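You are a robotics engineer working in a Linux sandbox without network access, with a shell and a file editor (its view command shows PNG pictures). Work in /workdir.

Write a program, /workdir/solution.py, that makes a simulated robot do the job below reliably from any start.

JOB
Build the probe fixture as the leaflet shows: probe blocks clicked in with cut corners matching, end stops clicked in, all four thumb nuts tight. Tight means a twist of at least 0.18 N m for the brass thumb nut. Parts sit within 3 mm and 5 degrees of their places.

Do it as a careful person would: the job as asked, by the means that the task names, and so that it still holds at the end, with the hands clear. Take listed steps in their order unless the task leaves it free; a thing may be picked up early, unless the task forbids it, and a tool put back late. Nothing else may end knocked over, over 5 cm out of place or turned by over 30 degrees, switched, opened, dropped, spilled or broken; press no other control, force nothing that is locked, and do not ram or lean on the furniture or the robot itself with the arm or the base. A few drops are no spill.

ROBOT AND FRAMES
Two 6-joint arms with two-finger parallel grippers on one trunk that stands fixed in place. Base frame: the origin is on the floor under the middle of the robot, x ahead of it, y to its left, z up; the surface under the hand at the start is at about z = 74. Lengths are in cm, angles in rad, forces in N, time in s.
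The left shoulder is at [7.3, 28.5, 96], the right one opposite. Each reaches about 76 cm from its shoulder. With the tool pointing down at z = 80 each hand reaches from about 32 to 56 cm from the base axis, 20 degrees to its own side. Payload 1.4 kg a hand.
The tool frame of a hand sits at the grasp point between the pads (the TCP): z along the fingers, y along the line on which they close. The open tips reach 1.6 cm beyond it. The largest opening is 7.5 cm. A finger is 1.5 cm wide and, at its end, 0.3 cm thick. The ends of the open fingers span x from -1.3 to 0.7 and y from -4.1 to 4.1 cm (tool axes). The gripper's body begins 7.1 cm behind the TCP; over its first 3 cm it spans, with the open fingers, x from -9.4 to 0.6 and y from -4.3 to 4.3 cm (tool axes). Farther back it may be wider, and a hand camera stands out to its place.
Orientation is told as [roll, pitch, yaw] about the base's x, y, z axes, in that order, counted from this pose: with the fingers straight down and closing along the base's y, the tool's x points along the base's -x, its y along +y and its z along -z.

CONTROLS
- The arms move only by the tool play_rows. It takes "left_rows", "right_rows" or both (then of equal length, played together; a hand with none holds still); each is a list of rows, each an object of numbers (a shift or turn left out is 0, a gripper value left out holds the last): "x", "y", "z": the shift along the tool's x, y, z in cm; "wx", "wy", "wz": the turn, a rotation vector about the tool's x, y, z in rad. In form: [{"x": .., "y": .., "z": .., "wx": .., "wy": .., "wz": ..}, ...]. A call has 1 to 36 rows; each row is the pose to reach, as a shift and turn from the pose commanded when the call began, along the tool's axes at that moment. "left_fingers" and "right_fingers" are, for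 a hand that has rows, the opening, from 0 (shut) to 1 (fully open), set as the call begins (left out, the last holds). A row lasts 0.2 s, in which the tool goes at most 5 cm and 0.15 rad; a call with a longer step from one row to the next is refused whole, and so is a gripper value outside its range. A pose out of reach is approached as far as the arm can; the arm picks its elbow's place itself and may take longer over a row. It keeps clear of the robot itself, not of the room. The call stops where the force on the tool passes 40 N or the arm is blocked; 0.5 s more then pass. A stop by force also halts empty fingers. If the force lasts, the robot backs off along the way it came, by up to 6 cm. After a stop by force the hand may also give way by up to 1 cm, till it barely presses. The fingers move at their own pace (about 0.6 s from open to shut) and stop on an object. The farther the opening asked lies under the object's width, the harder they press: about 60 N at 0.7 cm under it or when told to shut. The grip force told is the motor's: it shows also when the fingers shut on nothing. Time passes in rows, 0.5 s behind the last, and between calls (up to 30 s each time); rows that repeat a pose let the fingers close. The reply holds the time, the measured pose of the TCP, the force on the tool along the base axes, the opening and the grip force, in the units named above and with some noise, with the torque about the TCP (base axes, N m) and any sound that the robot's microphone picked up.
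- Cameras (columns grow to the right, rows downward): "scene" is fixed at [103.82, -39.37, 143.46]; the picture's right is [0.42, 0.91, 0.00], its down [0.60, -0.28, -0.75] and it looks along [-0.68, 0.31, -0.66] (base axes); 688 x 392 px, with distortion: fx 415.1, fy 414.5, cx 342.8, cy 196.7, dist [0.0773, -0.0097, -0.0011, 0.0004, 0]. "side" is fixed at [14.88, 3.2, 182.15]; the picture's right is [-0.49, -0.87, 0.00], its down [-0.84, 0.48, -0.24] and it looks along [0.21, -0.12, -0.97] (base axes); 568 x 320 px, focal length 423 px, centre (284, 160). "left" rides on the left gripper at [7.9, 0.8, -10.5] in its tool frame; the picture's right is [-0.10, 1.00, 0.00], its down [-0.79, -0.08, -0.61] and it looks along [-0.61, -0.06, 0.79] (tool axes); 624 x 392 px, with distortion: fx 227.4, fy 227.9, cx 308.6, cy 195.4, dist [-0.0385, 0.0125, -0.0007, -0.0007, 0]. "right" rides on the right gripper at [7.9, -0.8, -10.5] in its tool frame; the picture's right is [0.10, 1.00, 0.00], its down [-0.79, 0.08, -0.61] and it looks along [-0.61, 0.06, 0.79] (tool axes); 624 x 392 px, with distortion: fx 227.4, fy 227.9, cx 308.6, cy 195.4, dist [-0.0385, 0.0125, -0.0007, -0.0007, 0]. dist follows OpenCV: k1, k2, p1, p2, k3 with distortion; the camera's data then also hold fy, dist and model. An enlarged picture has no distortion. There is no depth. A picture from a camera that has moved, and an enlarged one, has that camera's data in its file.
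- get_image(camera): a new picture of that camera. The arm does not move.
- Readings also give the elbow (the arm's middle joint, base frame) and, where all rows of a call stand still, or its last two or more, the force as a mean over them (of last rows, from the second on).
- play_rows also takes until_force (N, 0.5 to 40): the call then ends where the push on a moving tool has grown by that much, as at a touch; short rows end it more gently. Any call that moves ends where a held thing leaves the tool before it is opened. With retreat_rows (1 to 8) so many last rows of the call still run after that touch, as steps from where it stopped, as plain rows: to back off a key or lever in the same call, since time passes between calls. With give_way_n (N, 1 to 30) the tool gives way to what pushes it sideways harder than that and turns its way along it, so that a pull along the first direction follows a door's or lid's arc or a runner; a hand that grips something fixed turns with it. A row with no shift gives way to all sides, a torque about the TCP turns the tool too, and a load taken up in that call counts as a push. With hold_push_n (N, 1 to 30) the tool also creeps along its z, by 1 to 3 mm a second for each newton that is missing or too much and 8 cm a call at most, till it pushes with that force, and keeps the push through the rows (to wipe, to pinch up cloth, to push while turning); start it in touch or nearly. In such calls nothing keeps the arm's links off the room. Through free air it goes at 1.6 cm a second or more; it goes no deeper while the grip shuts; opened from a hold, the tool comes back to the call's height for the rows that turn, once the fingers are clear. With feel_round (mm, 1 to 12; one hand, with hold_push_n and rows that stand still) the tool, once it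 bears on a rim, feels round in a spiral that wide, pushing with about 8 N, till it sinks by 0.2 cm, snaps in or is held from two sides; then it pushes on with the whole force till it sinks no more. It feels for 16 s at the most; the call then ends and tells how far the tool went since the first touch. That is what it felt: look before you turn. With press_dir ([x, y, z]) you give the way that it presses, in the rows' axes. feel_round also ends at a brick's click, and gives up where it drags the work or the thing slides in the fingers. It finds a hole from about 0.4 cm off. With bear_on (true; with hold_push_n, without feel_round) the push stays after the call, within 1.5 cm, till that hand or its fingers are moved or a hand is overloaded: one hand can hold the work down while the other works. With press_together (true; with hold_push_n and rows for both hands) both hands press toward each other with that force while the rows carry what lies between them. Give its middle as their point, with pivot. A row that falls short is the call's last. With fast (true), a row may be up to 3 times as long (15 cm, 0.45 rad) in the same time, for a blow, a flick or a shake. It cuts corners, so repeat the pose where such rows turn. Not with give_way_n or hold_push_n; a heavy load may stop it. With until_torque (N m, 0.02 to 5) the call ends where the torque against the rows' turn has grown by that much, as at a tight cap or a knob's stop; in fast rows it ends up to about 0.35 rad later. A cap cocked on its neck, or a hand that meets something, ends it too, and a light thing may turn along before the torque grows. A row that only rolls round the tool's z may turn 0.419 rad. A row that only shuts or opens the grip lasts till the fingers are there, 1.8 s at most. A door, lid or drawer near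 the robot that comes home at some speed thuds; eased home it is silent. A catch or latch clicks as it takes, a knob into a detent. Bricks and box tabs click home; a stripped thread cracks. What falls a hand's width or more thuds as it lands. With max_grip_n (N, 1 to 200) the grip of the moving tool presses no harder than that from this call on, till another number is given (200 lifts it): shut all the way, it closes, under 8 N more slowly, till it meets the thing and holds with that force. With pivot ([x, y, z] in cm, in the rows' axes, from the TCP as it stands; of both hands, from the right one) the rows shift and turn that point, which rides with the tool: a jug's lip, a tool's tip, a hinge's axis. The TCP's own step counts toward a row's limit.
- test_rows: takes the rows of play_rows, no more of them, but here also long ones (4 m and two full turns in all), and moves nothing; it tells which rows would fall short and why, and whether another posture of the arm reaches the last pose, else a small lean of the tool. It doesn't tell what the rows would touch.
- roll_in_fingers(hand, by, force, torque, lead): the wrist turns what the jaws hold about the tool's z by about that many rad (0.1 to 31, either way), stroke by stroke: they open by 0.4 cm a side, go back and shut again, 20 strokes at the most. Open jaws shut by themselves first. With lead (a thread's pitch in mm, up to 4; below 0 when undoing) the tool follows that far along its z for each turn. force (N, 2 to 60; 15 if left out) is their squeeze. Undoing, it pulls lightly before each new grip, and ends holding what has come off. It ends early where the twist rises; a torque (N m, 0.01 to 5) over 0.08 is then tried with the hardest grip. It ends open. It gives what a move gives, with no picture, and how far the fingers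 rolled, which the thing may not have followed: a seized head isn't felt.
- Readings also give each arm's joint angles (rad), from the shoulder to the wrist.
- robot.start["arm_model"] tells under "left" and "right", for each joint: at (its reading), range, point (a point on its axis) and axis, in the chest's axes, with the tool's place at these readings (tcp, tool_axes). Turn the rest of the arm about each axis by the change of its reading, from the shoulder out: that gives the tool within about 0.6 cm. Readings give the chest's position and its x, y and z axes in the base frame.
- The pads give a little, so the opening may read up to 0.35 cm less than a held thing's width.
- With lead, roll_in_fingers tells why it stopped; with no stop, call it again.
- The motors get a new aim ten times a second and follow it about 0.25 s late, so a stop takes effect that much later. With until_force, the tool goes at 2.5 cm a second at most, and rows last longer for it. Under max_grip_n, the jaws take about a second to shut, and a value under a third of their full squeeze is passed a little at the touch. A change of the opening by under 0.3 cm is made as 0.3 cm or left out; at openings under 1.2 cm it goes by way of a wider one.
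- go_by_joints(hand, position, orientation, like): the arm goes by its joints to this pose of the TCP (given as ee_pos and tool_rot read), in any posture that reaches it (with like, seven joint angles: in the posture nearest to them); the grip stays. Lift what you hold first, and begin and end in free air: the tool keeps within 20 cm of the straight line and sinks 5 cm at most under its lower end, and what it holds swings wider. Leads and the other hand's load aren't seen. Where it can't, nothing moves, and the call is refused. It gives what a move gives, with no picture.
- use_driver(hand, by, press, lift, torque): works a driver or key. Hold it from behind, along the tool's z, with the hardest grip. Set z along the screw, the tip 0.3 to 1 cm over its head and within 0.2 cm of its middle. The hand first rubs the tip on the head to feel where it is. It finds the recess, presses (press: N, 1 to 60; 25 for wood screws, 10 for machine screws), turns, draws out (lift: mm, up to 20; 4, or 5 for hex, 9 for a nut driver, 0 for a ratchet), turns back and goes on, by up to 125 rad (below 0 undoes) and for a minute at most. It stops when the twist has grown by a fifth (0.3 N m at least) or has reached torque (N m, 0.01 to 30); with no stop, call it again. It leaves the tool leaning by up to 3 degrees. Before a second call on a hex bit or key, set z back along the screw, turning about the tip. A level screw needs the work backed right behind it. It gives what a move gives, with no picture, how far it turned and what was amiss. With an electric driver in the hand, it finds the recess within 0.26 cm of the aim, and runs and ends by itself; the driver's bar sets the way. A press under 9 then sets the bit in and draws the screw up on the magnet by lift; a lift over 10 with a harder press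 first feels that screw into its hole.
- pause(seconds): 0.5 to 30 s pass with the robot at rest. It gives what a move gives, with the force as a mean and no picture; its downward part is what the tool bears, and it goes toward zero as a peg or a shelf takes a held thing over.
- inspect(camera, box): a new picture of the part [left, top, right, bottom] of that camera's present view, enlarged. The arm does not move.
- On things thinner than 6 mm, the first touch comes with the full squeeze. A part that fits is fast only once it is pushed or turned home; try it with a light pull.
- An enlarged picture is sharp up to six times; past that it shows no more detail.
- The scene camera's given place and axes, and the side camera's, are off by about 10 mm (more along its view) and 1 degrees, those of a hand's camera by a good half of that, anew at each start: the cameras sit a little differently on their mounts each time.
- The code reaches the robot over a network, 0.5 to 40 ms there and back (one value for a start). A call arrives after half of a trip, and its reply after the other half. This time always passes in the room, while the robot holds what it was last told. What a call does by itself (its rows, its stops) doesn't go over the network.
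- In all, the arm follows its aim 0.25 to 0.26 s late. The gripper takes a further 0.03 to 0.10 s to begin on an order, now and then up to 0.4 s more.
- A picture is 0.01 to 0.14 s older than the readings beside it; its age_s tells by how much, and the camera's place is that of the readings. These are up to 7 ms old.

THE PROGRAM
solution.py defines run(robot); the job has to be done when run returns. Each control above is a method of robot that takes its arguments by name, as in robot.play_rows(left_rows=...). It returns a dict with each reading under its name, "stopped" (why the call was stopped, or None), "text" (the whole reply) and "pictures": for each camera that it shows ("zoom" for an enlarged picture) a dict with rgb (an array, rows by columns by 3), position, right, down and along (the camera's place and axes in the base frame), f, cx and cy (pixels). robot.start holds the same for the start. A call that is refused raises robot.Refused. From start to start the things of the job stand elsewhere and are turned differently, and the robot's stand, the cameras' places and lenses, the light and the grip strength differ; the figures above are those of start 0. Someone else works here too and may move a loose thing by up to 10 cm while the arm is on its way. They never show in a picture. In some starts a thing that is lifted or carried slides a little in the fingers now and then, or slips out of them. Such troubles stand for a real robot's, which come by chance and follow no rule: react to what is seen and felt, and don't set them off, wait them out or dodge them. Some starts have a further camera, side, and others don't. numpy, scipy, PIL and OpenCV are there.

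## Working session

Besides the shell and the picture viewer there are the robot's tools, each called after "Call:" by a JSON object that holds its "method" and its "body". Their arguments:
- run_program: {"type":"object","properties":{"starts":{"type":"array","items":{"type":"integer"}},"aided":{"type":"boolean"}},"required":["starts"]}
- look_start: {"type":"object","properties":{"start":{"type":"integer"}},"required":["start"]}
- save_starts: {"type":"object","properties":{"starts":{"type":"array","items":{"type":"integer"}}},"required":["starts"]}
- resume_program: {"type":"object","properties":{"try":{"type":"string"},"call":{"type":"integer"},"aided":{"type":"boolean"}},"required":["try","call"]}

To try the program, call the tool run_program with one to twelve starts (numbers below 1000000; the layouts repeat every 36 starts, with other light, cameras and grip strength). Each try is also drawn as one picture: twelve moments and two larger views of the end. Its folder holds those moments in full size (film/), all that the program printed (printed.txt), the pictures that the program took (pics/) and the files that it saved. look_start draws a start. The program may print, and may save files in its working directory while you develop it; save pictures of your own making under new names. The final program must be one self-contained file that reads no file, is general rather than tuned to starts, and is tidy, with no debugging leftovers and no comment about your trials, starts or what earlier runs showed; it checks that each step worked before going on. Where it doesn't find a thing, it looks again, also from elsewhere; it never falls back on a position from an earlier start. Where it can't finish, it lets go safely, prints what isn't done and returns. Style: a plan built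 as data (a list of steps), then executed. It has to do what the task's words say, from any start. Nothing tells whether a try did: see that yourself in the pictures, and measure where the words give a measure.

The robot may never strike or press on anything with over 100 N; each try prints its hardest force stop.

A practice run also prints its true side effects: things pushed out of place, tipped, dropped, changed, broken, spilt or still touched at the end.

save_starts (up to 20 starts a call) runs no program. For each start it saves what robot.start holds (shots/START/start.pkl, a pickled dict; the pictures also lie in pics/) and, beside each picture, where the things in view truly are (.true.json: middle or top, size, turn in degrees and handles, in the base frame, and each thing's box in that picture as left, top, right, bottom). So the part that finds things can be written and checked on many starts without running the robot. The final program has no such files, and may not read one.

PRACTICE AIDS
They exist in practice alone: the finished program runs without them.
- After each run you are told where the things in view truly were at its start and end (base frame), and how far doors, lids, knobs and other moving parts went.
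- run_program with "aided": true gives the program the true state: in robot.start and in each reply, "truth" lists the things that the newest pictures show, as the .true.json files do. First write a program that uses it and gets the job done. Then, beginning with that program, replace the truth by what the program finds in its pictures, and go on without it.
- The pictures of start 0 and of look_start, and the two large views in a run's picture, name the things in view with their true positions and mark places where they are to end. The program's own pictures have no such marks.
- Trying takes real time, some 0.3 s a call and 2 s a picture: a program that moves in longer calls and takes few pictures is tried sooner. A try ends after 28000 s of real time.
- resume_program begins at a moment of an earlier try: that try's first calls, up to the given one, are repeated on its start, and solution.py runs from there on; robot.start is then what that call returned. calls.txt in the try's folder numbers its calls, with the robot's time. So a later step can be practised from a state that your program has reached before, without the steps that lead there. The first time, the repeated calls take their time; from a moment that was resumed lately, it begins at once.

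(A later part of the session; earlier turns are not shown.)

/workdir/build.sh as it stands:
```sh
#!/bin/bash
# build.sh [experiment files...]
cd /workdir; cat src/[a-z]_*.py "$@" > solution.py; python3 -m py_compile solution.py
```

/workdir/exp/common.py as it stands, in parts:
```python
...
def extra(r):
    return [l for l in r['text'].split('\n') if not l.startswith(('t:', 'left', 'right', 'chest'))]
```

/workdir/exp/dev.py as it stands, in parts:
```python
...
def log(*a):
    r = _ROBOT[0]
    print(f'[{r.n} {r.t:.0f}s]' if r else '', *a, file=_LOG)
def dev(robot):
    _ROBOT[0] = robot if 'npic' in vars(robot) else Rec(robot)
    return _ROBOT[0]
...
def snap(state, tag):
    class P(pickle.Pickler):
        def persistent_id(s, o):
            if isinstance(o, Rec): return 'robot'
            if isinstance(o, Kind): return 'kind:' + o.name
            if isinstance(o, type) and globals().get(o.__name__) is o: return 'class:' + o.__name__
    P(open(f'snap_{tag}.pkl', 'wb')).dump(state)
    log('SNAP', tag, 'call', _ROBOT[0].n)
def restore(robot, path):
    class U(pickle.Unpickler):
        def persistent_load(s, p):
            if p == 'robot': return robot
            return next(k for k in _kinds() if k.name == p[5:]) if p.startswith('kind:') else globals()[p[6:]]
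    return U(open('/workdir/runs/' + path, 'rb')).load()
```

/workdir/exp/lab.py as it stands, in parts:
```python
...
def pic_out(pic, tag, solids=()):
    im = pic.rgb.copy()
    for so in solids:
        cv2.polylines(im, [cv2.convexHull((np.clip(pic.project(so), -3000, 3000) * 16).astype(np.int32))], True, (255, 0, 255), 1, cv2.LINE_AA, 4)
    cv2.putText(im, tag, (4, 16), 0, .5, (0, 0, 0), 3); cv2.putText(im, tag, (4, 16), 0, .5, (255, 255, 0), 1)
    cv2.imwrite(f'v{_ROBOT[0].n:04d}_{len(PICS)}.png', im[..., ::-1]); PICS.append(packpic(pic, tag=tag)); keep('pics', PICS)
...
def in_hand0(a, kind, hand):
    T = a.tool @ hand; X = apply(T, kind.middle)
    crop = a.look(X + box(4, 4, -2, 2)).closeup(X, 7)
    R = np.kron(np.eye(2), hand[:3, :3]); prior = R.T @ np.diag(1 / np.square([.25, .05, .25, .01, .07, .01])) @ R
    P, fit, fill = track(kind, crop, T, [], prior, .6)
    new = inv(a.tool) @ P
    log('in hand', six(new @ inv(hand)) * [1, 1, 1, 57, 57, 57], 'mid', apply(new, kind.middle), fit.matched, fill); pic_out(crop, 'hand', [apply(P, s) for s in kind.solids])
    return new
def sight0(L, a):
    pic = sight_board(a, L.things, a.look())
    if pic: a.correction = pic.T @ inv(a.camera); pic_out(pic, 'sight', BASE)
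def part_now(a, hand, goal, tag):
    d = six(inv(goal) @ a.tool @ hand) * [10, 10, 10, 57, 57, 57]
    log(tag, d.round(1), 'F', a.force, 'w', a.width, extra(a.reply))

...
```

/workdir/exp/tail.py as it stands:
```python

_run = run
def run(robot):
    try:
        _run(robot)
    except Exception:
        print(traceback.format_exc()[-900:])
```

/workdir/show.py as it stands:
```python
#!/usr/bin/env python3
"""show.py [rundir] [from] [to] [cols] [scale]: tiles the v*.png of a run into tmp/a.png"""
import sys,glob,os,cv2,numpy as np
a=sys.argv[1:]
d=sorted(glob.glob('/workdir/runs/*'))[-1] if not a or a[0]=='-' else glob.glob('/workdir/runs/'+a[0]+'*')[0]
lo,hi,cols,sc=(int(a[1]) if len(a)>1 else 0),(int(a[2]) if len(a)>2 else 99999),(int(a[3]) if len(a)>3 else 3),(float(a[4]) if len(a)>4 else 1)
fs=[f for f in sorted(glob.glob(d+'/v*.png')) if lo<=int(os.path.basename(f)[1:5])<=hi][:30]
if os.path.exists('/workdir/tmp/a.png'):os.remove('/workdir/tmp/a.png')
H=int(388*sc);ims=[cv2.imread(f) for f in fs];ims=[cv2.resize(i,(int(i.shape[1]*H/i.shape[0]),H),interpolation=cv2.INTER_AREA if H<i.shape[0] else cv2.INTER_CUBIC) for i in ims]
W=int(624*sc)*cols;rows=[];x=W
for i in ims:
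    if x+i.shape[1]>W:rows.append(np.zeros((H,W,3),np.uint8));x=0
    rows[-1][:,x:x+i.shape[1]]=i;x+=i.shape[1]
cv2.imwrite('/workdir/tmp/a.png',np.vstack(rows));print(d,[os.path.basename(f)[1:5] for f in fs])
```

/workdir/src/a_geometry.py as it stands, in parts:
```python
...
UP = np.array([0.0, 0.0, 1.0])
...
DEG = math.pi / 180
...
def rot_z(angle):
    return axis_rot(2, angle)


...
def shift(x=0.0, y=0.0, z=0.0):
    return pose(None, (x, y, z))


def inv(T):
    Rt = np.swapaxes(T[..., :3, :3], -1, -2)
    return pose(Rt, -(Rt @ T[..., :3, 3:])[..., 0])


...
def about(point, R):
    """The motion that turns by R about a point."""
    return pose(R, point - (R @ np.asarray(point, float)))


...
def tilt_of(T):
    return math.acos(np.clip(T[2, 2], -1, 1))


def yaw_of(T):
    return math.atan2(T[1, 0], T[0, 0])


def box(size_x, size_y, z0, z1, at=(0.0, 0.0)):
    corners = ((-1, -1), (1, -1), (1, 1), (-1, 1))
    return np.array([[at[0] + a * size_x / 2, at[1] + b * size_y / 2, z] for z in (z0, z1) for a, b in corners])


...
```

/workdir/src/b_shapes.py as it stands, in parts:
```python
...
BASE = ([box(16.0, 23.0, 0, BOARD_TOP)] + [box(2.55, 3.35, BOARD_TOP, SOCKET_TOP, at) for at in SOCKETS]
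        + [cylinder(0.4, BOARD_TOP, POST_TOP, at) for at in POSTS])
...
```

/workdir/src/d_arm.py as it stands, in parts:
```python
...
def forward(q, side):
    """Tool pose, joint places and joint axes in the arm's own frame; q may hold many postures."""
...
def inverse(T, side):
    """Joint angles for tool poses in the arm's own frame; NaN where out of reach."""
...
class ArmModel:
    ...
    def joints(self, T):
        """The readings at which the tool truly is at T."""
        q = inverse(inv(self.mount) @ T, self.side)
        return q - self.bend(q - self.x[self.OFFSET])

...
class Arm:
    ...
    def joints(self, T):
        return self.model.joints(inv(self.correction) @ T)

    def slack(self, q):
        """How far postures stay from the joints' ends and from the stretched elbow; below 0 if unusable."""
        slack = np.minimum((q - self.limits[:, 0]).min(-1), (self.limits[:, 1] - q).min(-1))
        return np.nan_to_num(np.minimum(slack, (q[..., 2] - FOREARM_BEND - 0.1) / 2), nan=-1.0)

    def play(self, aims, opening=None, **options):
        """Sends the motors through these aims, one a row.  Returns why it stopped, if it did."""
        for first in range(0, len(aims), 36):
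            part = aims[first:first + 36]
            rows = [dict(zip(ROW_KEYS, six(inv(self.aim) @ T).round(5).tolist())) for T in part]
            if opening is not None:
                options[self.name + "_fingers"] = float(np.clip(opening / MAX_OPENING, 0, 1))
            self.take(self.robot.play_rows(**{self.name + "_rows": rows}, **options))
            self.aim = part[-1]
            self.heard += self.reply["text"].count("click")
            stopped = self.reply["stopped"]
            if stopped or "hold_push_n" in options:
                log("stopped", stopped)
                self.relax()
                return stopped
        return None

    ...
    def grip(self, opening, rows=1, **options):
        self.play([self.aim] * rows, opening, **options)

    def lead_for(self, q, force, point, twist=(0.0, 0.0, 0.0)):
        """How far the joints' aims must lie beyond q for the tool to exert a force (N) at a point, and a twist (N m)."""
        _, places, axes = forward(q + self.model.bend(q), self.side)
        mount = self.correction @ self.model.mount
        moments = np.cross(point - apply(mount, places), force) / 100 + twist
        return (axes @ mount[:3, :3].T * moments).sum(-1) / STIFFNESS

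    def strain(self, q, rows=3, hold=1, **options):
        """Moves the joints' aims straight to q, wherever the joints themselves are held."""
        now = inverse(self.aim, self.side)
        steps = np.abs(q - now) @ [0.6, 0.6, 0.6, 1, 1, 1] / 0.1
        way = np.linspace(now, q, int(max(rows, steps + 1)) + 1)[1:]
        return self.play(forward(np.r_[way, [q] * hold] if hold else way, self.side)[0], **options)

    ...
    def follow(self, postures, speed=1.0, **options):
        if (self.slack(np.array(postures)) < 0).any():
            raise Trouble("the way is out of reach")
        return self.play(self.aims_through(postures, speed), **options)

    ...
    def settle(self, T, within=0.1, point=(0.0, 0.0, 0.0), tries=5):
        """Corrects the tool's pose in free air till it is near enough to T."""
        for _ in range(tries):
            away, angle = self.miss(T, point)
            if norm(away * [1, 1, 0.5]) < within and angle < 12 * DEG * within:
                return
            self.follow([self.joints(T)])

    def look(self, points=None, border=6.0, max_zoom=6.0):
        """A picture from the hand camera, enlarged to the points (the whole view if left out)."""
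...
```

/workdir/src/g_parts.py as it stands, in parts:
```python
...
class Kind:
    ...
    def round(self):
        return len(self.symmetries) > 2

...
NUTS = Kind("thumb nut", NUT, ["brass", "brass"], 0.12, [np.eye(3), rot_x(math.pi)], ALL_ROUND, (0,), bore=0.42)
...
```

View /workdir/tmp/a.png

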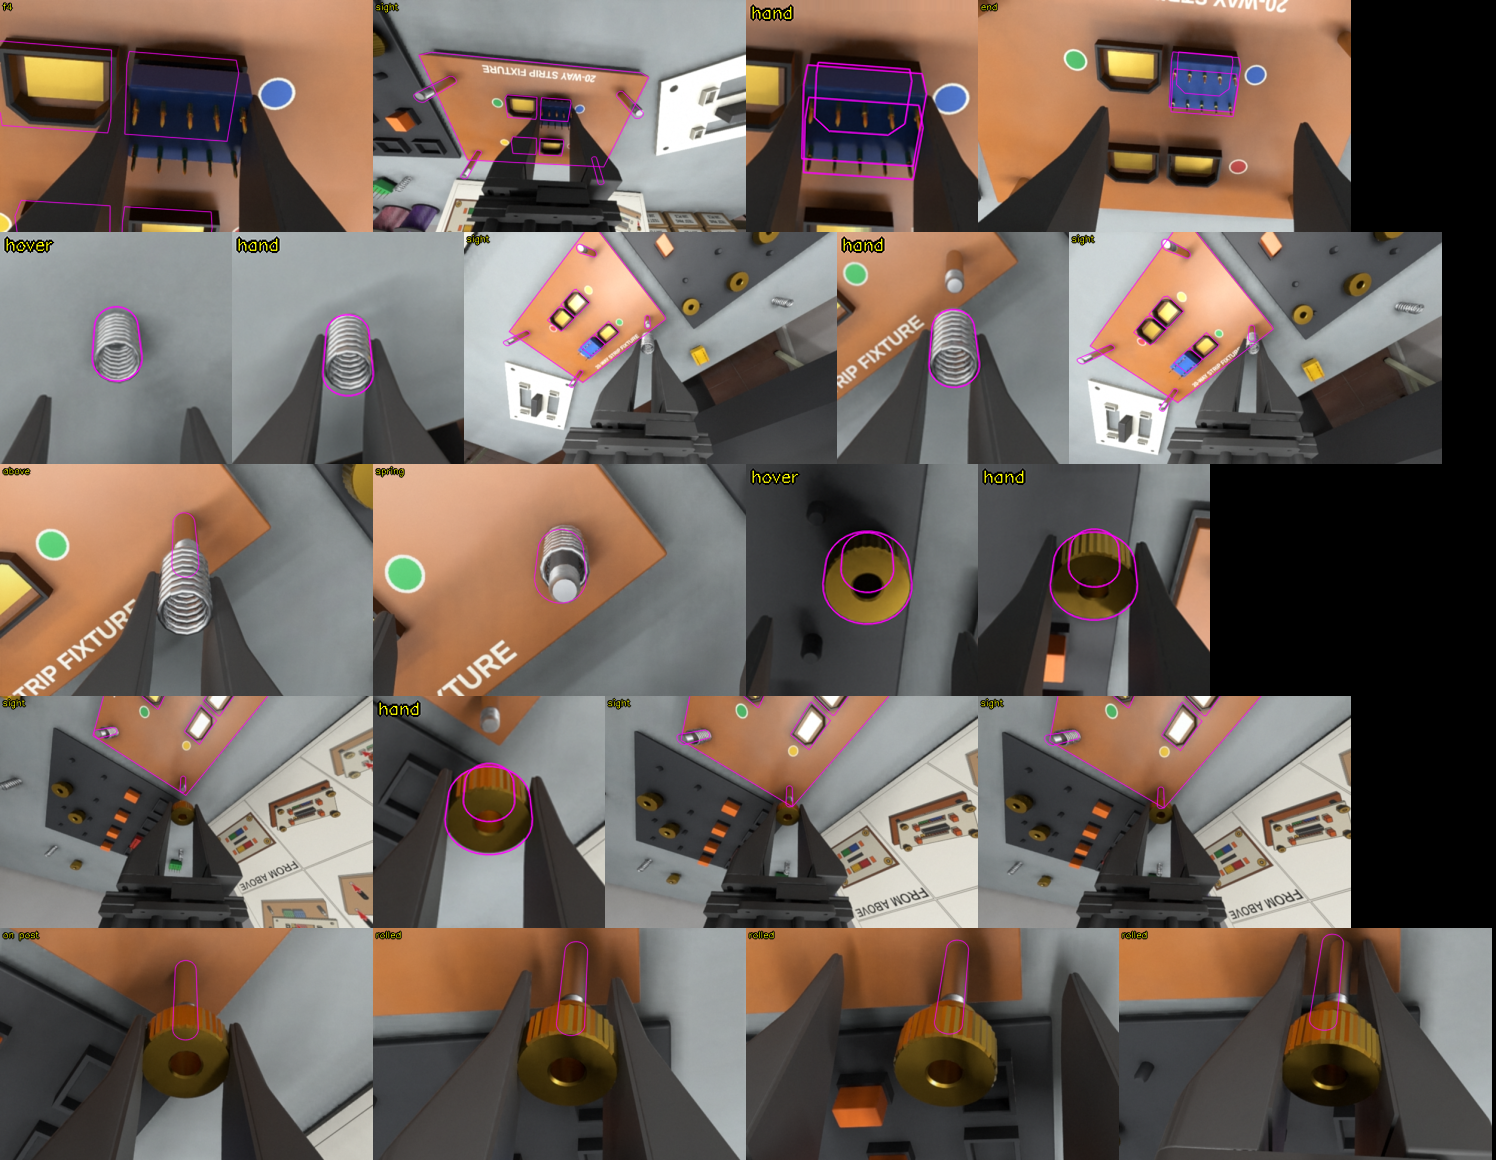

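```bash
cd /workdir
sed -i 's/count("click")/count("snap")/' src/d_arm.py
cat > exp/x4.py <<'E'

def run(robot):
    robot = dev(robot)
    L, hand, goal = restore(robot, '017_start0/snap_nut.pkl')
    a = L.arms['right']; T = goal @ inv(hand); X = goal[:3, 3]
    angles = np.arange(-360, 361, 5) * DEG
    Ts = np.array([about(X, rot_z(t)) @ T for t in angles]); q = a.joints(Ts); ok = a.slack(q) > .06
    i = j = len(angles) // 2
    while ok[i - 1]: i -= 1
    while ok[j + 1]: j += 1
    log('range', angles[i] / DEG, angles[j] / DEG)
    up = lambda z, k: a.joints(shift(z=z) @ Ts[k])
    a.follow([up(.8, k) for k in range(len(angles) // 2, j + 1, 2)] + [up(.8, j)]); sight0(L, a); a.settle(shift(z=.4) @ Ts[j], .07); part_now(a, hand, goal, 'above')
    a.follow([up(-.4, j)], .3); part_now(a, hand, goal, 'down')
    def state(tag):
        P = a.tool @ hand
        lead = inverse(a.aim, a.side) - a.q
        log(tag, 'pos', ((P[:3, 3] - X) * 10).round(1), 'tilt', round(tilt_of(P) / DEG, 1), 'yaw', round(yaw_of(P) / DEG, 1), 'lead', lead / DEG, 'M', a.reply['right_wrist_torque'], 'w', a.width, extra(a.reply))
    z = -.1
    for stroke in range(6):
        ks = list(range(j, i - 1, -1))
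        for chunk in np.array_split(ks, 4 if stroke < 2 else 2):
            qs = [up(z, k) for k in chunk]
            qs = [x + a.lead_for(x, -UP * 2.5, X) for x in qs]
            a.play(forward(np.array(qs), a.side)[0]); state(f'stroke {stroke} {angles[chunk[-1]] / DEG:.0f}')
        a.strain(a.q + a.lead_for(a.q, UP * 2.5, X)); state('pull')
        if stroke == 0 and (a.tool @ hand)[2, 3] - X[2] > .4: return
        a.strain(a.q); sight0(L, a); state('rest'); z = (a.tool @ hand)[2, 3] - X[2]
        pic_out(a.look(X + box(3, 3, -2, 3)), f'stroke {stroke}', BASE[5:])
        a.grip(3.6); a.follow([up(z, k) for k in range(i, j + 1, 2)] + [up(z, j)]); state('back'); a.grip(0, max_grip_n=15); state('shut')
E
./build.sh exp/dev.py exp/common.py exp/lab.py exp/x4.py exp/tail.py
```

```text
(no output)
```

Call:
{"method": "resume_program", "body": {"try": "runs/017_start0", "call": 112}}

```text
start 0: the program ran to its end; ended at 156 s after 2 calls; force stops 0; side effects: fix nut1 is still touched; picture: runs/018_start0/film.png
truly, at the start (base frame, cm): white floating plate middle [39.6, 25.0, 75.3], turned -63.0 degrees; steel spring middle [62.4, -28.6, 75.3], turned -47.0 degrees; steel spring middle [34.8, -46.9, 75.3], turned -90.0 degrees; steel spring middle [27.0, -29.8, 75.3], turned -58.0 degrees; steel spring middle [29.6, -7.1, 75.3], turned 8.0 degrees; red probe block middle [51.4, -29.9, 76.3], turned -88.0 degrees; yellow probe block middle [26.4, -14.2, 75.5], turned -8.0 degrees; blue probe block middle [51.2, -24.4, 76.3], turned -88.0 degrees; green probe block middle [63.9, -33.4, 75.5], turned -159.0 degrees; brass thumb nut middle [36.3, -17.7, 75.7], turned -98.0 degrees; orange end stop middle [45.3, -19.1, 75.8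], turned -88.0 degrees; brass thumb nut middle [35.0, -24.8, 75.7], turned -88.0 degrees; orange end stop middle [45.4, -24.6, 75.8], turned -88.0 degrees; brass thumb nut middle [38.3, -29.9, 75.7], turned -40.0 degrees; orange end stop middle [45.6, -30.1, 75.8], turned -88.0 degrees; brass thumb nut middle [41.3, -50.2, 75.0], turned -41.0 degrees
truly, at the end (base frame, cm): white floating plate middle [39.6, 25.0, 75.3], turned -63.0 degrees; steel spring middle [62.4, -28.6, 75.3], turned -47.0 degrees; steel spring middle [34.8, -46.9, 75.3], turned -90.0 degrees; steel spring middle [27.0, -29.8, 75.3], turned -58.0 degrees; steel spring middle [39.3, -11.3, 77.1], turned -7.0 degrees; red probe block middle [51.4, -29.9, 76.3], turned -88.0 degrees; yellow probe block middle [26.4, -14.2, 75.5], turned -8.0 degrees; blue probe block middle [41.7, 0.0, 77.4], turned -90.0 degrees; green probe block middle [63.9, -33.4, 75.5], turned -159.0 degrees; brass thumb nut middle [51.0, -11.4, 80.8], turned -95.0 degrees; orange end stop middle [45.3, -19.1, 75.8], turned -88.0 degrees; brass thumb nut middle [35.0, -24.8, 75.7], turned -88.0 degrees; orange end stop middle [45.4, -24.6, 75.8], turned -88.0 degrees; brass thumb nut middle [38.3, -29.9, 75.7], turned -40.0 degrees; orange end stop middle [45.6, -30.1, 75.8], turned -88.0 degrees; brass thumb nut middle [41.3, -50.2, 75.0], turned -41.0 degrees
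Traceback (most recent call last):
  File "solution.py", line 1575, in run
    _run(robot)
    ~~~~^^^^^^^
  File "solution.py", line 1553, in run
    a.follow([up(.8, k) for k in range(len(angles) // 2, j + 1, 2)] + [up(.8, j)]); sight0(L, a); a.settle(shift(z=.4) @ Ts[j], .07); part_now(a, hand, goal, 'above')
                                                                                                  ~~~~~~~~^^^^^^^^^^^^^^^^^^^^^^^^^^
  File "solution.py", line 796, in settle
    self.follow([self.joints(T)])
    ~~~~~~~~~~~^^^^^^^^^^^^^^^^^^
  File "solution.py", line 783, in follow
    raise Trouble("the way is out of reach")
<run_path>.Trouble: the way is out of reach
```

```bash
cd /workdir && d=$(ls -d runs/* | tail -1); head -3 $d/calls.txt; sed -n '110,114p' runs/017_start0/calls.txt; cat $d/log.txt | grep -v board; ./show.py - 0 999 4 0.6
```

```text
1 4.3 s play_rows
2 6.8 s play_rows
3 6.9 s inspect
110 151.1 s play_rows
111 151.8 s play_rows
112 152.5 s play_rows
113 153.7 s play_rows
114 154.8 s play_rows
[0 152s] range -35.0 65.0
/workdir/runs/018_start0 ['0002']
```

```bash
cd /workdir && sed -i 's/a.slack(q) > .06/a.slack(q) > .11/; s/range(6):/range(8):/; s/4 if stroke < 2 else 2/3 if stroke < 2 else 1/' exp/x4.py && ./build.sh exp/dev.py exp/common.py exp/lab.py exp/x4.py exp/tail.py
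```

```text
(no output)
```

Call:
{"method": "resume_program", "body": {"try": "runs/017_start0", "call": 112}}

```text
start 0: the program ran to its end; ended at 268 s after 76 calls; force stops 0; side effects: fix nut1 is still touched; picture: runs/019_start0/film.png
truly, at the start (base frame, cm): white floating plate middle [39.6, 25.0, 75.3], turned -63.0 degrees; steel spring middle [62.4, -28.6, 75.3], turned -47.0 degrees; steel spring middle [34.8, -46.9, 75.3], turned -90.0 degrees; steel spring middle [27.0, -29.8, 75.3], turned -58.0 degrees; steel spring middle [29.6, -7.1, 75.3], turned 8.0 degrees; red probe block middle [51.4, -29.9, 76.3], turned -88.0 degrees; yellow probe block middle [26.4, -14.2, 75.5], turned -8.0 degrees; blue probe block middle [51.2, -24.4, 76.3], turned -88.0 degrees; green probe block middle [63.9, -33.4, 75.5], turned -159.0 degrees; brass thumb nut middle [36.3, -17.7, 75.7], turned -98.0 degrees; orange end stop middle [45.3, -19.1, 75.8], turned -88.0 degrees; brass thumb nut middle [35.0, -24.8, 75.7], turned -88.0 degrees; orange end stop middle [45.4, -24.6, 75.8], turned -88.0 degrees; brass thumb nut middle [38.3, -29.9, 75.7], turned -40.0 degrees; orange end stop middle [45.6, -30.1, 75.8], turned -88.0 degrees; brass thumb nut middle [41.3, -50.2, 75.0], turned -41.0 degrees
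truly, at the end (base frame, cm): white floating plate middle [39.6, 25.0, 75.3], turned -63.0 degrees; steel spring middle [62.4, -28.6, 75.3], turned -47.0 degrees; steel spring middle [34.8, -46.9, 75.3], turned -90.0 degrees; steel spring middle [27.0, -29.8, 75.3], turned -58.0 degrees; steel spring middle [39.2, -11.3, 77.1], turned -7.0 degrees; red probe block middle [51.4, -29.9, 76.3], turned -88.0 degrees; yellow probe block middle [26.4, -14.2, 75.5], turned -8.0 degrees; blue probe block middle [41.7, -0.1, 77.4], turned -90.0 degrees; green probe block middle [63.9, -33.4, 75.5], turned -159.0 degrees; brass thumb nut middle [50.8, -11.2, 80.5], turned -16.0 degrees; orange end stop middle [45.3, -19.1, 75.8], turned -88.0 degrees; brass thumb nut middle [35.0, -24.8, 75.7], turned -88.0 degrees; orange end stop middle [45.4, -24.6, 75.8], turned -88.0 degrees; brass thumb nut middle [38.3, -29.9, 75.7], turned -40.0 degrees; orange end stop middle [45.6, -30.1, 75.8], turned -88.0 degrees; brass thumb nut middle [41.3, -50.2, 75.0], turned -41.0 degrees
```

```bash
cd /workdir && d=$(ls -d runs/* | tail -1); cat $d/log.txt | grep -v board; ./show.py - 0 999 4 0.6
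```

```text
[0 152s] range -29.999999999999996 50.0
[7 159s] above [ 0.7  1.4  5.9  0.3 -0.1 49.6] F [ 6.9  2.1 -1.2] w 2.44 []
[8 160s] down [-0.3 -0.4  0.3  0.2 -0.2 50. ] F [3.2 1.6 1.3] w 2.44 []
[9 162s] stroke 0 25 pos [-1.2 -0.9 -0.1] tilt 0.0 yaw -34.6 lead [ 0.04  1.26 -0.27 -0.22  0.54  0.4 ] M [-0.15, 0.26, 0.07] w 2.44 []
[10 164s] stroke 0 -5 pos [-1.6 -1.  -0.8] tilt 0.4 yaw -64.5 lead [ 0.03  0.67  0.73 -0.7   0.61  0.57] M [-0.02, -0.08, 0.09] w 2.44 []
[11 165s] stroke 0 -30 pos [-1.8  0.2 -0.9] tilt 0.5 yaw -89.2 lead [-0.06  0.54  1.01 -0.56  0.66  0.78] M [0.0, -0.44, 0.06] w 2.44 []
[12 167s] pull pos [-1.9  0.8  0.2] tilt 0.4 yaw -89.1 lead [ 0.01 -0.67 -0.51 -0.16 -0.44  0.11] M [0.03, -0.25, -0.02] w 2.44 []
[14 168s] rest pos [ 0.3  1.2 -0.2] tilt 0.4 yaw -89.2 lead [-0.05  0.1  -0.24  0.24 -0.09 -0.05] M [0.04, -0.03, 0.05] w 2.44 []
[17 173s] back pos [ 0.5 -0.7  2. ] tilt 0.1 yaw -10.1 lead [ 0.23  0.37  0.24 -0.18  0.2  -0.3 ] M [-0.01, -0.07, -0.07] w 3.63 []
[18 175s] shut pos [-0.   0.7 -1.6] tilt 0.1 yaw -9.7 lead [ 0.    0.04  0.07  0.21  0.13 -0.12] M [0.02, 0.03, -0.02] w 2.54 []
[19 176s] stroke 1 25 pos [-0.3 -0.2 -2.2] tilt 0.3 yaw -34.5 lead [-0.1   0.43  0.67 -0.49  0.31  0.4 ] M [-0.05, 0.12, 0.07] w 2.54 []
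[20 178s] stroke 1 -5 pos [ 0.2  0.3 -2. ] tilt 0.2 yaw -64.6 lead [-0.1   0.75  0.18  0.39  0.49  0.31] M [-0.19, 0.15, 0.08] w 2.54 []
[21 180s] stroke 1 -30 pos [ 0.9  0.6 -2.4] tilt 0.2 yaw -89.5 lead [0.   0.55 0.38 0.78 0.71 0.52] M [-0.07, 0.03, 0.08] w 2.54 []
[22 181s] pull pos [ 1.1  2.  -1.1] tilt 0.5 yaw -89.5 lead [-0.08 -0.69 -0.41 -0.19 -0.47 -0.1 ] M [-0.04, 0.1, 0.02] w 2.54 []
[24 182s] rest pos [ 0.3  2.2 -2.3] tilt 0.4 yaw -89.5 lead [-0.01 -0.05 -0.12  0.02 -0.08 -0.  ] M [-0.03, 0.07, 0.02] w 2.54 []
[27 187s] back pos [ 0.   0.7 -1. ] tilt 0.3 yaw -9.9 lead [-0.03  0.55 -0.28  0.24  0.   -0.37] M [0.05, -0.05, -0.03] w 3.63 []
[28 189s] shut pos [-2.1  1.6 -7.1] tilt 0.6 yaw -9.6 lead [-0.13 -0.53  0.3  -0.03  0.3  -0.13] M [0.15, -0.08, -0.03] w 2.51 []
[29 193s] stroke 2 -30 pos [ 0.8  1.4 -8.4] tilt 0.1 yaw -89.5 lead [-0.1  -0.09  0.67  0.85  0.73  0.45] M [-0.05, -0.01, 0.07] w 2.48 []
[30 194s] pull pos [ 0.9  1.8 -7.7] tilt 0.3 yaw -89.4 lead [ 0.04 -0.67 -0.6  -0.   -0.45  0.13] M [0.04, -0.03, -0.03] w 2.48 []
[32 196s] rest pos [ 0.1  2.7 -8. ] tilt 0.2 yaw -89.2 lead [-0.06 -0.06  0.05  0.01  0.    0.06] M [-0.01, 0.03, -0.01] w 2.48 []
[35 201s] back pos [-0.3  0.3 -7.2] tilt 0.2 yaw -10.2 lead [ 0.08  0.78 -0.88  0.57  0.18 -0.5 ] M [0.0, -0.02, -0.03] w 3.6 []
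[36 202s] shut pos [ -1.6   1.3 -10.2] tilt 0.3 yaw -9.8 lead [ 0.02  0.28 -0.66  0.5   0.51 -0.22] M [0.11, -0.02, -0.03] w 2.54 []
[37 206s] stroke 3 -30 pos [ -0.1   1.  -11.5] tilt 0.1 yaw -89.4 lead [-0.05  0.41  0.33  0.78  0.78  0.59] M [-0.05, 0.0, 0.04] w 2.54 []
[38 207s] pull pos [ -0.    2.7 -10.7] tilt 0.3 yaw -89.3 lead [-0.13 -0.78 -0.34 -0.23 -0.5  -0.09] M [0.0, 0.14, 0.01] w 2.54 []
[40 209s] rest pos [  0.2   1.7 -11.1] tilt 0.5 yaw -89.3 lead [ 0.02  0.26 -0.64  0.61 -0.    0.06] M [-0.03, 0.0, 0.0] w 2.54 []
[43 214s] back pos [ 0.2  1.3 -9.5] tilt 0.2 yaw -9.9 lead [-0.04  0.3   0.27 -0.09  0.13 -0.33] M [0.09, 0.06, -0.05] w 3.66 []
[44 215s] shut pos [ -1.6   0.8 -14. ] tilt 0.4 yaw -9.7 lead [-0.04 -0.07 -0.12  0.14  0.23 -0.15] M [0.14, 0.02, -0.02] w 2.48 []
[45 219s] stroke 4 -30 pos [ -0.6   2.1 -16.1] tilt 0.2 yaw -89.6 lead [-0.21  0.18  0.4   0.77  0.78  0.17] M [0.0, -0.04, 0.09] w 2.48 []
[46 220s] pull pos [  0.    3.8 -14.9] tilt 0.4 yaw -89.5 lead [-0.07 -0.87 -0.1  -0.35 -0.37  0.02] M [0.1, -0.04, -0.02] w 2.48 []
[48 222s] rest pos [  0.1   2.7 -15.5] tilt 0.3 yaw -89.6 lead [ 0.02  0.08 -0.27  0.28 -0.09  0.01] M [-0.03, 0.06, -0.03] w 2.48 []
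[51 227s] back pos [  0.6  -0.1 -15. ] tilt 0.2 yaw -9.7 lead [ 0.09 -0.17  0.91 -0.44  0.05 -0.08] M [0.04, -0.03, -0.02] w 3.56 []
[52 228s] shut pos [ -1.7  -0.1 -20.6] tilt 0.6 yaw -9.6 lead [-0.01 -0.31 -0.15  0.25  0.08 -0.06] M [-0.01, 0.02, 0.02] w 2.38 []
[53 232s] stroke 5 -30 pos [ -0.8   1.5 -22.2] tilt 0.3 yaw -89.3 lead [-0.31  0.2   0.03  1.23  0.35  0.36] M [-0.01, -0.02, 0.09] w 2.38 []
[54 234s] pull pos [ -0.1   3.  -20.8] tilt 0.4 yaw -89.2 lead [-0.02 -0.6  -0.6   0.11 -0.31  0.06] M [0.07, -0.08, 0.05] w 2.38 []
[56 235s] rest pos [  0.3   2.6 -21.6] tilt 0.5 yaw -89.3 lead [-0.04  0.09 -0.33  0.42 -0.18 -0.05] M [0.01, 0.1, 0.03] w 2.38 []
[59 240s] back pos [  1.    0.4 -20.5] tilt 0.2 yaw -10.1 lead [ 0.11  0.01  0.73 -0.29  0.16 -0.39] M [0.03, -0.06, -0.06] w 3.56 []
[60 242s] shut pos [  0.3   0.4 -21.1] tilt 0.2 yaw -9.7 lead [ 0.05 -0.44  1.43 -0.84  0.12 -0.05] M [-0.01, -0.01, 0.01] w 2.44 []
[61 246s] stroke 6 -30 pos [  0.8  -0.8 -22.5] tilt 0.2 yaw -89.7 lead [0.09 0.73 0.41 0.49 0.54 0.41] M [-0.09, 0.11, 0.04] w 2.44 []
[62 247s] pull pos [  0.6   0.1 -22. ] tilt 0.3 yaw -89.7 lead [-0.04 -0.66 -0.66 -0.01 -0.46 -0.05] M [0.05, -0.14, -0.01] w 2.44 []
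[64 248s] rest pos [  0.2   0.6 -22.6] tilt 0.2 yaw -89.6 lead [ 0.08 -0.06  0.02  0.04  0.    0.08] M [-0.04, 0.02, 0.01] w 2.44 []
[67 253s] back pos [ -0.3  -0.1 -21.9] tilt 0.3 yaw -9.9 lead [ 0.05  0.91 -1.15  0.77  0.03 -0.25] M [0.03, 0.08, -0.02] w 3.63 []
[68 255s] shut pos [ -2.3  -0.3 -26.5] tilt 0.3 yaw -9.6 lead [-0.01  0.67 -1.81  1.23  0.08 -0.02] M [-0.02, 0.04, 0.0] w 2.38 []
[69 259s] stroke 7 -30 pos [  0.2   1.6 -27.9] tilt 0.2 yaw -89.6 lead [-0.11  0.23  0.22  1.15  0.79  0.28] M [-0.12, 0.03, 0.05] w 2.34 []
[70 260s] pull pos [  0.2   2.3 -27.3] tilt 0.5 yaw -89.6 lead [ 0.03 -0.82 -0.36 -0.26 -0.34  0.08] M [0.08, -0.05, -0.01] w 2.34 []
[72 261s] rest pos [  0.1   2.6 -28.1] tilt 0.3 yaw -89.4 lead [-0.13  0.06 -0.21  0.23 -0.14 -0.02] M [0.0, -0.04, 0.01] w 2.34 []
[75 266s] back pos [ -0.9   0.5 -27. ] tilt 0.0 yaw -9.9 lead [ 0.05  0.65 -0.58  0.25  0.26 -0.3 ] M [0.04, -0.01, -0.03] w 3.63 []
[76 268s] shut pos [ -1.6  -0.4 -30.4] tilt 0.5 yaw -9.6 lead [ 0.07 -0.08  0.01 -0.06  0.18  0.01] M [0.12, -0.07, -0.01] w 2.34 []
/workdir/runs/019_start0 ['0002', '0014', '0015', '0024', '0025', '0032', '0033', '0040', '0041', '0048', '0049', '0056', '0057', '0064', '0065', '0072', '0073']
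```

```bash
cd /workdir && python3 - <<'E'
s=open('exp/x4.py').read()
i=s.index("    z = -.1")
s=s[:i]+'''    z = -.1
    for stroke in range(44):
        ks = list(range(j, i - 1, -1))
        qs = [up(z, k) for k in ks]
        qs = [x + a.lead_for(x, -UP * 2.0 * (stroke < 2), X) for x in qs]
        a.follow(qs); state(f'stroke {stroke}')
        z = max(z - .125 * 80 / 360, -1.0)
        if stroke % 6 == 0 or stroke > 30:
            sight0(L, a); h = inv(a.tool) @ shift(z=z) @ goal; h = in_hand0(a, NUTS, h); log('nut z', (a.tool @ h)[:3, 3] - X)
        a.grip(3.6); a.follow([up(z, k) for k in range(i, j + 1, 2)] + [up(z, j)]); a.grip(0, max_grip_n=15)
    snap((L, hand, goal), 'tight')
'''
open('exp/x4.py','w').write(s)
E
./build.sh exp/dev.py exp/common.py exp/lab.py exp/x4.py exp/tail.py
```

```text
(no output)
```

Call:
{"method": "resume_program", "body": {"try": "runs/017_start0", "call": 112}}

```text
start 0: the program ran to its end; ended at 620 s after 222 calls; force stops 0; side effects: fix nut1 is still touched; picture: runs/020_start0/film.png
truly, at the start (base frame, cm): white floating plate middle [39.6, 25.0, 75.3], turned -63.0 degrees; steel spring middle [62.4, -28.6, 75.3], turned -47.0 degrees; steel spring middle [34.8, -46.9, 75.3], turned -90.0 degrees; steel spring middle [27.0, -29.8, 75.3], turned -58.0 degrees; steel spring middle [29.6, -7.1, 75.3], turned 8.0 degrees; red probe block middle [51.4, -29.9, 76.3], turned -88.0 degrees; yellow probe block middle [26.4, -14.2, 75.5], turned -8.0 degrees; blue probe block middle [51.2, -24.4, 76.3], turned -88.0 degrees; green probe block middle [63.9, -33.4, 75.5], turned -159.0 degrees; brass thumb nut middle [36.3, -17.7, 75.7], turned -98.0 degrees; orange end stop middle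 [45.3, -19.1, 75.8], turned -88.0 degrees; brass thumb nut middle [35.0, -24.8, 75.7], turned -88.0 degrees; orange end stop middle [45.4, -24.6, 75.8], turned -88.0 degrees; brass thumb nut middle [38.3, -29.9, 75.7], turned -40.0 degrees; orange end stop middle [45.6, -30.1, 75.8], turned -88.0 degrees; brass thumb nut middle [41.3, -50.2, 75.0], turned -41.0 degrees
truly, at the end (base frame, cm): white floating plate middle [39.6, 25.0, 75.3], turned -63.0 degrees; steel spring middle [62.4, -28.6, 75.3], turned -47.0 degrees; steel spring middle [34.8, -46.9, 75.3], turned -90.0 degrees; steel spring middle [27.0, -29.8, 75.3], turned -58.0 degrees; steel spring middle [39.2, -11.3, 77.1], turned -5.0 degrees; red probe block middle [51.4, -29.9, 76.3], turned -88.0 degrees; yellow probe block middle [26.4, -14.2, 75.5], turned -8.0 degrees; blue probe block middle [41.8, -0.2, 77.4], turned -90.0 degrees; green probe block middle [63.9, -33.4, 75.5], turned -159.0 degrees; brass thumb nut middle [50.8, -11.3, 80.0], turned -35.0 degrees; orange end stop middle [45.3, -19.1, 75.8], turned -88.0 degrees; brass thumb nut middle [35.0, -24.8, 75.7], turned -88.0 degrees; orange end stop middle [45.4, -24.6, 75.8], turned -88.0 degrees; brass thumb nut middle [38.3, -29.9, 75.7], turned -40.0 degrees; orange end stop middle [45.6, -30.1, 75.8], turned -88.0 degrees; brass thumb nut middle [41.3, -50.2, 75.0], turned -41.0 degrees
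```

```bash
cd /workdir && d=$(ls -d runs/* | tail -1); cat $d/log.txt | grep -v 'in hand' | tail -62 | cut -c1-170; ./show.py - 0 999 4 0.5
```

```text
[75 320s] stroke 15 pos [ 0.3  2.  -5.1] tilt 0.5 yaw -89.5 lead [ 0.08 -0.22 -0.09  0.4   0.14  0.64] M [-0.13, 0.0, 0.03] w 2.51 []
[79 330s] stroke 16 pos [ 0.4  3.  -7.7] tilt 0.6 yaw -89.5 lead [ 0.04 -0.64  0.1   0.52  0.35  0.67] M [0.08, -0.11, 0.0] w 2.57 []
[83 340s] stroke 17 pos [ 0.   2.5 -6.4] tilt 0.5 yaw -89.7 lead [-0.   -0.27 -0.16  0.48  0.14  0.45] M [0.0, 0.06, 0.1] w 2.48 []
[87 351s] stroke 18 pos [ 0.6  2.4 -5. ] tilt 0.7 yaw -89.6 lead [ 0.07 -0.08 -0.13  0.44  0.22  0.62] M [-0.05, 0.06, 0.07] w 2.54 []
[88 351s] board right 0.08 0.98 145 [ 0.2 -0.3 -0.2  0.  -0.1  0. ]
[89 351s] nut z [ 0.03  0.08 -0.51]
[93 362s] stroke 19 pos [ 0.9  2.9 -6.2] tilt 0.9 yaw -89.6 lead [ 0.07 -0.15 -0.26  0.75  0.36  0.59] M [-0.13, 0.18, 0.02] w 2.54 []
[97 372s] stroke 20 pos [  0.3   2.9 -11. ] tilt 0.8 yaw -89.9 lead [ 0.09 -0.58 -0.56  1.24  0.47  0.28] M [0.02, 0.09, -0.01] w 2.48 []
[101 382s] stroke 21 pos [ 0.7  3.2 -7.4] tilt 0.7 yaw -89.8 lead [ 0.02 -0.26 -0.19  0.68  0.32  0.32] M [-0.04, 0.04, 0.07] w 2.57 []
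[105 393s] stroke 22 pos [ 0.5  4.  -7.6] tilt 0.9 yaw -89.6 lead [-0.01 -0.39  0.02  0.53  0.52  0.46] M [0.03, 0.05, 0.08] w 2.54 []
[109 403s] stroke 23 pos [  0.5   1.7 -10. ] tilt 0.4 yaw -89.8 lead [ 0.06 -0.48 -0.23  0.72  0.02  0.39] M [-0.02, 0.11, 0.06] w 2.51 []
[113 413s] stroke 24 pos [ -0.2   3.4 -10.4] tilt 0.5 yaw -89.8 lead [-0.06 -0.58 -0.11  0.62  0.29  0.27] M [-0.01, -0.12, 0.02] w 2.57 []
[114 413s] board right 0.08 0.98 148 [-0.7  0.4  0.3 -0.   0.   0. ]
[115 413s] nut z [ 0.05  0.1  -0.67]
[119 424s] stroke 25 pos [  0.8   2.1 -10.7] tilt 0.5 yaw -89.4 lead [ 0.06 -0.57 -0.11  0.78  0.07  0.75] M [-0.02, 0.1, 0.06] w 2.48 []
[123 434s] stroke 26 pos [ 0.5 -1.2 -9.3] tilt 0.4 yaw -88.8 lead [ 0.22 -0.35  0.02  0.27 -0.51  1.52] M [-0.09, -0.01, 0.19] w 2.51 []
[127 444s] stroke 27 pos [  1.3   7.  -11. ] tilt 1.2 yaw -88.6 lead [-0.23 -0.77  0.18  1.11  0.7   1.32] M [0.02, -0.01, 0.2] w 2.51 []
[131 455s] stroke 28 pos [  0.4   6.8 -10.5] tilt 1.4 yaw -88.7 lead [-0.18 -0.42 -0.32  1.31  0.86  1.24] M [-0.02, -0.03, 0.21] w 2.51 []
[135 465s] stroke 29 pos [  1.2   7.4 -12.3] tilt 1.4 yaw -88.9 lead [-0.28 -0.56 -0.4   1.7   0.73  0.91] M [0.03, 0.03, 0.2] w 2.51 []
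[139 476s] stroke 30 pos [  1.1   7.5 -10.8] tilt 1.5 yaw -88.6 lead [-0.25 -0.48 -0.16  1.37  0.81  1.28] M [-0.03, 0.0, 0.23] w 2.51 []
[140 476s] board right 0.08 0.98 147 [ 1.3 -1.6  0.  -0.1 -0.1 -0.3]
[141 476s] nut z [ 0.04  0.05 -0.77]
[145 486s] stroke 31 pos [  0.3   8.6 -12.3] tilt 1.3 yaw -88.3 lead [-0.4  -0.75  0.09  1.19  0.82  1.41] M [0.05, 0.08, 0.25] w 2.51 []
[146 486s] board right 0.08 0.98 146 [ 0.1 -0.4 -0.1 -0.1  0.  -0.1]
[147 486s] nut z [ 0.04  0.07 -0.76]
[151 497s] stroke 32 pos [  0.5   9.5 -11.5] tilt 1.8 yaw -88.5 lead [-0.44 -0.2  -0.77  2.02  0.98  1.14] M [0.02, 0.06, 0.18] w 2.51 []
[152 497s] board right 0.08 0.98 146 [-0.1 -0.2 -0.2 -0.   0.   0. ]
[153 497s] nut z [ 0.04  0.08 -0.75]
[157 508s] stroke 33 pos [  0.8   9.2 -11.6] tilt 1.6 yaw -88.4 lead [-0.41 -0.47 -0.22  1.54  0.93  1.33] M [-0.02, 0.08, 0.19] w 2.51 []
[158 508s] board right 0.08 0.98 147 [ 0.6  0.2  0.3  0.  -0.  -0.1]
[159 508s] nut z [ 0.03  0.08 -0.73]
[163 518s] stroke 34 pos [ -0.6   5.  -12.2] tilt 0.8 yaw -88.7 lead [-0.19 -0.47 -0.2   0.86  0.39  1.25] M [-0.02, 0.0, 0.2] w 2.54 []
[164 518s] board right 0.08 0.98 151 [-1.3  0.5  0.   0.   0.   0.1]
[165 518s] nut z [ 0.05  0.08 -0.75]
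[169 529s] stroke 35 pos [  0.7   8.6 -11.6] tilt 1.5 yaw -88.4 lead [-0.35 -0.49 -0.18  1.43  0.91  1.38] M [0.01, -0.05, 0.18] w 2.51 []
[170 529s] board right 0.08 0.97 147 [ 0.5 -0.4 -0.2 -0.  -0.  -0.1]
[171 529s] nut z [ 0.04  0.06 -0.78]
[175 540s] stroke 36 pos [ 0.5  8.3 -9.9] tilt 1.4 yaw -88.4 lead [-0.32 -0.46  0.17  0.89  0.91  1.35] M [0.03, -0.06, 0.12] w 2.51 []
[176 540s] board right 0.08 0.98 147 [ 0.1  0.  -0.1  0.   0.   0. ]
[177 540s] nut z [ 0.04  0.06 -0.75]
[181 550s] stroke 37 pos [  0.7   8.4 -10.1] tilt 1.7 yaw -88.4 lead [-0.37 -0.07 -0.61  1.69  0.82  1.32] M [-0.02, -0.03, 0.11] w 2.51 []
[182 550s] board right 0.08 0.98 147 [ 0.3 -0.2  0.1 -0.  -0.  -0.1]
[183 550s] nut z [ 0.03  0.07 -0.75]
[187 561s] stroke 38 pos [  0.    9.1 -14. ] tilt 1.2 yaw -88.2 lead [-0.51 -0.92  0.11  1.26  0.71  1.41] M [0.05, -0.04, 0.21] w 2.51 []
[188 561s] board right 0.08 0.97 147 [-0.4 -0.4 -0.2 -0.1  0.  -0. ]
[189 561s] nut z [ 0.05  0.08 -0.76]
[193 571s] stroke 39 pos [  1.    9.4 -12.2] tilt 1.8 yaw -88.3 lead [-0.43 -0.34 -0.62  2.06  0.93  1.37] M [-0.01, 0.12, 0.16] w 2.51 []
[194 571s] board right 0.08 0.98 148 [ 0.6  0.1  0.5  0.  -0.   0. ]
[195 571s] nut z [ 0.03  0.07 -0.74]
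[199 582s] stroke 40 pos [  0.3   9.8 -11.3] tilt 1.5 yaw -88.5 lead [-0.5  -0.57  0.02  1.2   0.94  1.13] M [-0.02, 0.02, 0.26] w 2.51 []
[200 582s] board right 0.08 0.99 145 [-0.   0.6  0.2  0.1 -0.  -0. ]
[201 582s] nut z [ 0.03  0.07 -0.74]
[205 593s] stroke 41 pos [  0.1   8.5 -11.5] tilt 1.2 yaw -88.6 lead [-0.47 -0.6   0.12  0.94  0.66  1.03] M [0.02, -0.05, 0.16] w 2.51 []
[206 593s] board right 0.08 0.99 147 [-0.5 -0.4 -0.6 -0.   0.   0.1]
[207 593s] nut z [ 0.04  0.06 -0.77]
[211 603s] stroke 42 pos [  0.4   8.5 -10.5] tilt 1.5 yaw -88.5 lead [-0.34 -0.41 -0.06  1.13  0.96  1.24] M [-0.01, -0.04, 0.14] w 2.51 []
[212 603s] board right 0.08 0.99 146 [-0.1  0.   0.   0.   0.  -0. ]
[213 603s] nut z [ 0.04  0.06 -0.77]
[217 614s] stroke 43 pos [  0.5   9.4 -13.7] tilt 1.5 yaw -88.6 lead [-0.55 -0.46 -0.7   2.09  0.67  0.94] M [0.05, 0.08, 0.22] w 2.51 []
[218 614s] board right 0.08 0.97 148 [ 0.1 -0.   0.4 -0.1 -0.  -0.1]
[219 614s] nut z [ 0.03  0.07 -0.75]
[222 620s] SNAP tight call 222
/workdir/runs/020_start0 ['0002', '0010', '0011', '0036', '0037', '0062', '0063', '0088', '0089', '0114', '0115', '0140', '0141', '0146', '0147', '0152', '0153', '0158', '0159', '0164', '0165', '0170', '0171', '0176', '0177', '0182', '0183', '0188', '0189', '0194']
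```

```bash
cd /workdir
python3 - <<'E'
s=open('exp/x4.py').read()
s=s.replace("'017_start0/snap_nut.pkl'","'020_start0/snap_tight.pkl'")
a=s.index("    a.follow([up(.8, k)");b=s.index("    def state")
s=s[:a]+s[b:]
i=s.index("    z = -.1")
s=s[:i]+'''    z = -.75
    for g in (15, 25, 35, 45, 60):
        a.grip(3.6); a.settle(shift(z=z) @ Ts[j]); a.grip(0, max_grip_n=g); log('grip', a.reply['right_gripper_force'])
        for k in range(j, j - 9, -1):
            a.play(forward(np.array([up(z, k)] * 2), a.side)[0]); state(f'g {g} {angles[k] / DEG:.0f}')
        a.grip(3.6); sight0(L, a)
'''
open('exp/x5.py','w').write(s)
E
./build.sh exp/dev.py exp/common.py exp/lab.py exp/x5.py exp/tail.py
```

```text
(no output)
```

Call:
{"method": "resume_program", "body": {"try": "runs/020_start0", "call": 334}}

```text
start 0: the program ran to its end; ended at 697 s after 83 calls; force stops 0; side effects: none; picture: runs/021_start0/film.png
truly, at the start (base frame, cm): white floating plate middle [39.6, 25.0, 75.3], turned -63.0 degrees; steel spring middle [62.4, -28.6, 75.3], turned -47.0 degrees; steel spring middle [34.8, -46.9, 75.3], turned -90.0 degrees; steel spring middle [27.0, -29.8, 75.3], turned -58.0 degrees; steel spring middle [29.6, -7.1, 75.3], turned 8.0 degrees; red probe block middle [51.4, -29.9, 76.3], turned -88.0 degrees; yellow probe block middle [26.4, -14.2, 75.5], turned -8.0 degrees; blue probe block middle [51.2, -24.4, 76.3], turned -88.0 degrees; green probe block middle [63.9, -33.4, 75.5], turned -159.0 degrees; brass thumb nut middle [36.3, -17.7, 75.7], turned -98.0 degrees; orange end stop middle [45.3, -19.1, 75.8], turned -88.0 degrees; brass thumb nut middle [35.0, -24.8, 75.7], turned -88.0 degrees; orange end stop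 middle [45.4, -24.6, 75.8], turned -88.0 degrees; brass thumb nut middle [38.3, -29.9, 75.7], turned -40.0 degrees; orange end stop middle [45.6, -30.1, 75.8], turned -88.0 degrees; brass thumb nut middle [41.3, -50.2, 75.0], turned -41.0 degrees
truly, at the end (base frame, cm): white floating plate middle [39.6, 25.0, 75.3], turned -63.0 degrees; steel spring middle [62.4, -28.6, 75.3], turned -47.0 degrees; steel spring middle [34.8, -46.9, 75.3], turned -90.0 degrees; steel spring middle [27.0, -29.8, 75.3], turned -58.0 degrees; steel spring middle [39.2, -11.3, 77.1], turned -5.0 degrees; red probe block middle [51.4, -29.9, 76.3], turned -88.0 degrees; yellow probe block middle [26.4, -14.2, 75.5], turned -8.0 degrees; blue probe block middle [41.8, -0.2, 77.4], turned -90.0 degrees; green probe block middle [63.9, -33.4, 75.5], turned -159.0 degrees; brass thumb nut middle [50.8, -11.3, 80.0], turned -35.0 degrees; orange end stop middle [45.3, -19.1, 75.8], turned -88.0 degrees; brass thumb nut middle [35.0, -24.8, 75.7], turned -88.0 degrees; orange end stop middle [45.4, -24.6, 75.8], turned -88.0 degrees; brass thumb nut middle [38.3, -29.9, 75.7], turned -40.0 degrees; orange end stop middle [45.6, -30.1, 75.8], turned -88.0 degrees; brass thumb nut middle [41.3, -50.2, 75.0], turned -41.0 degrees
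```

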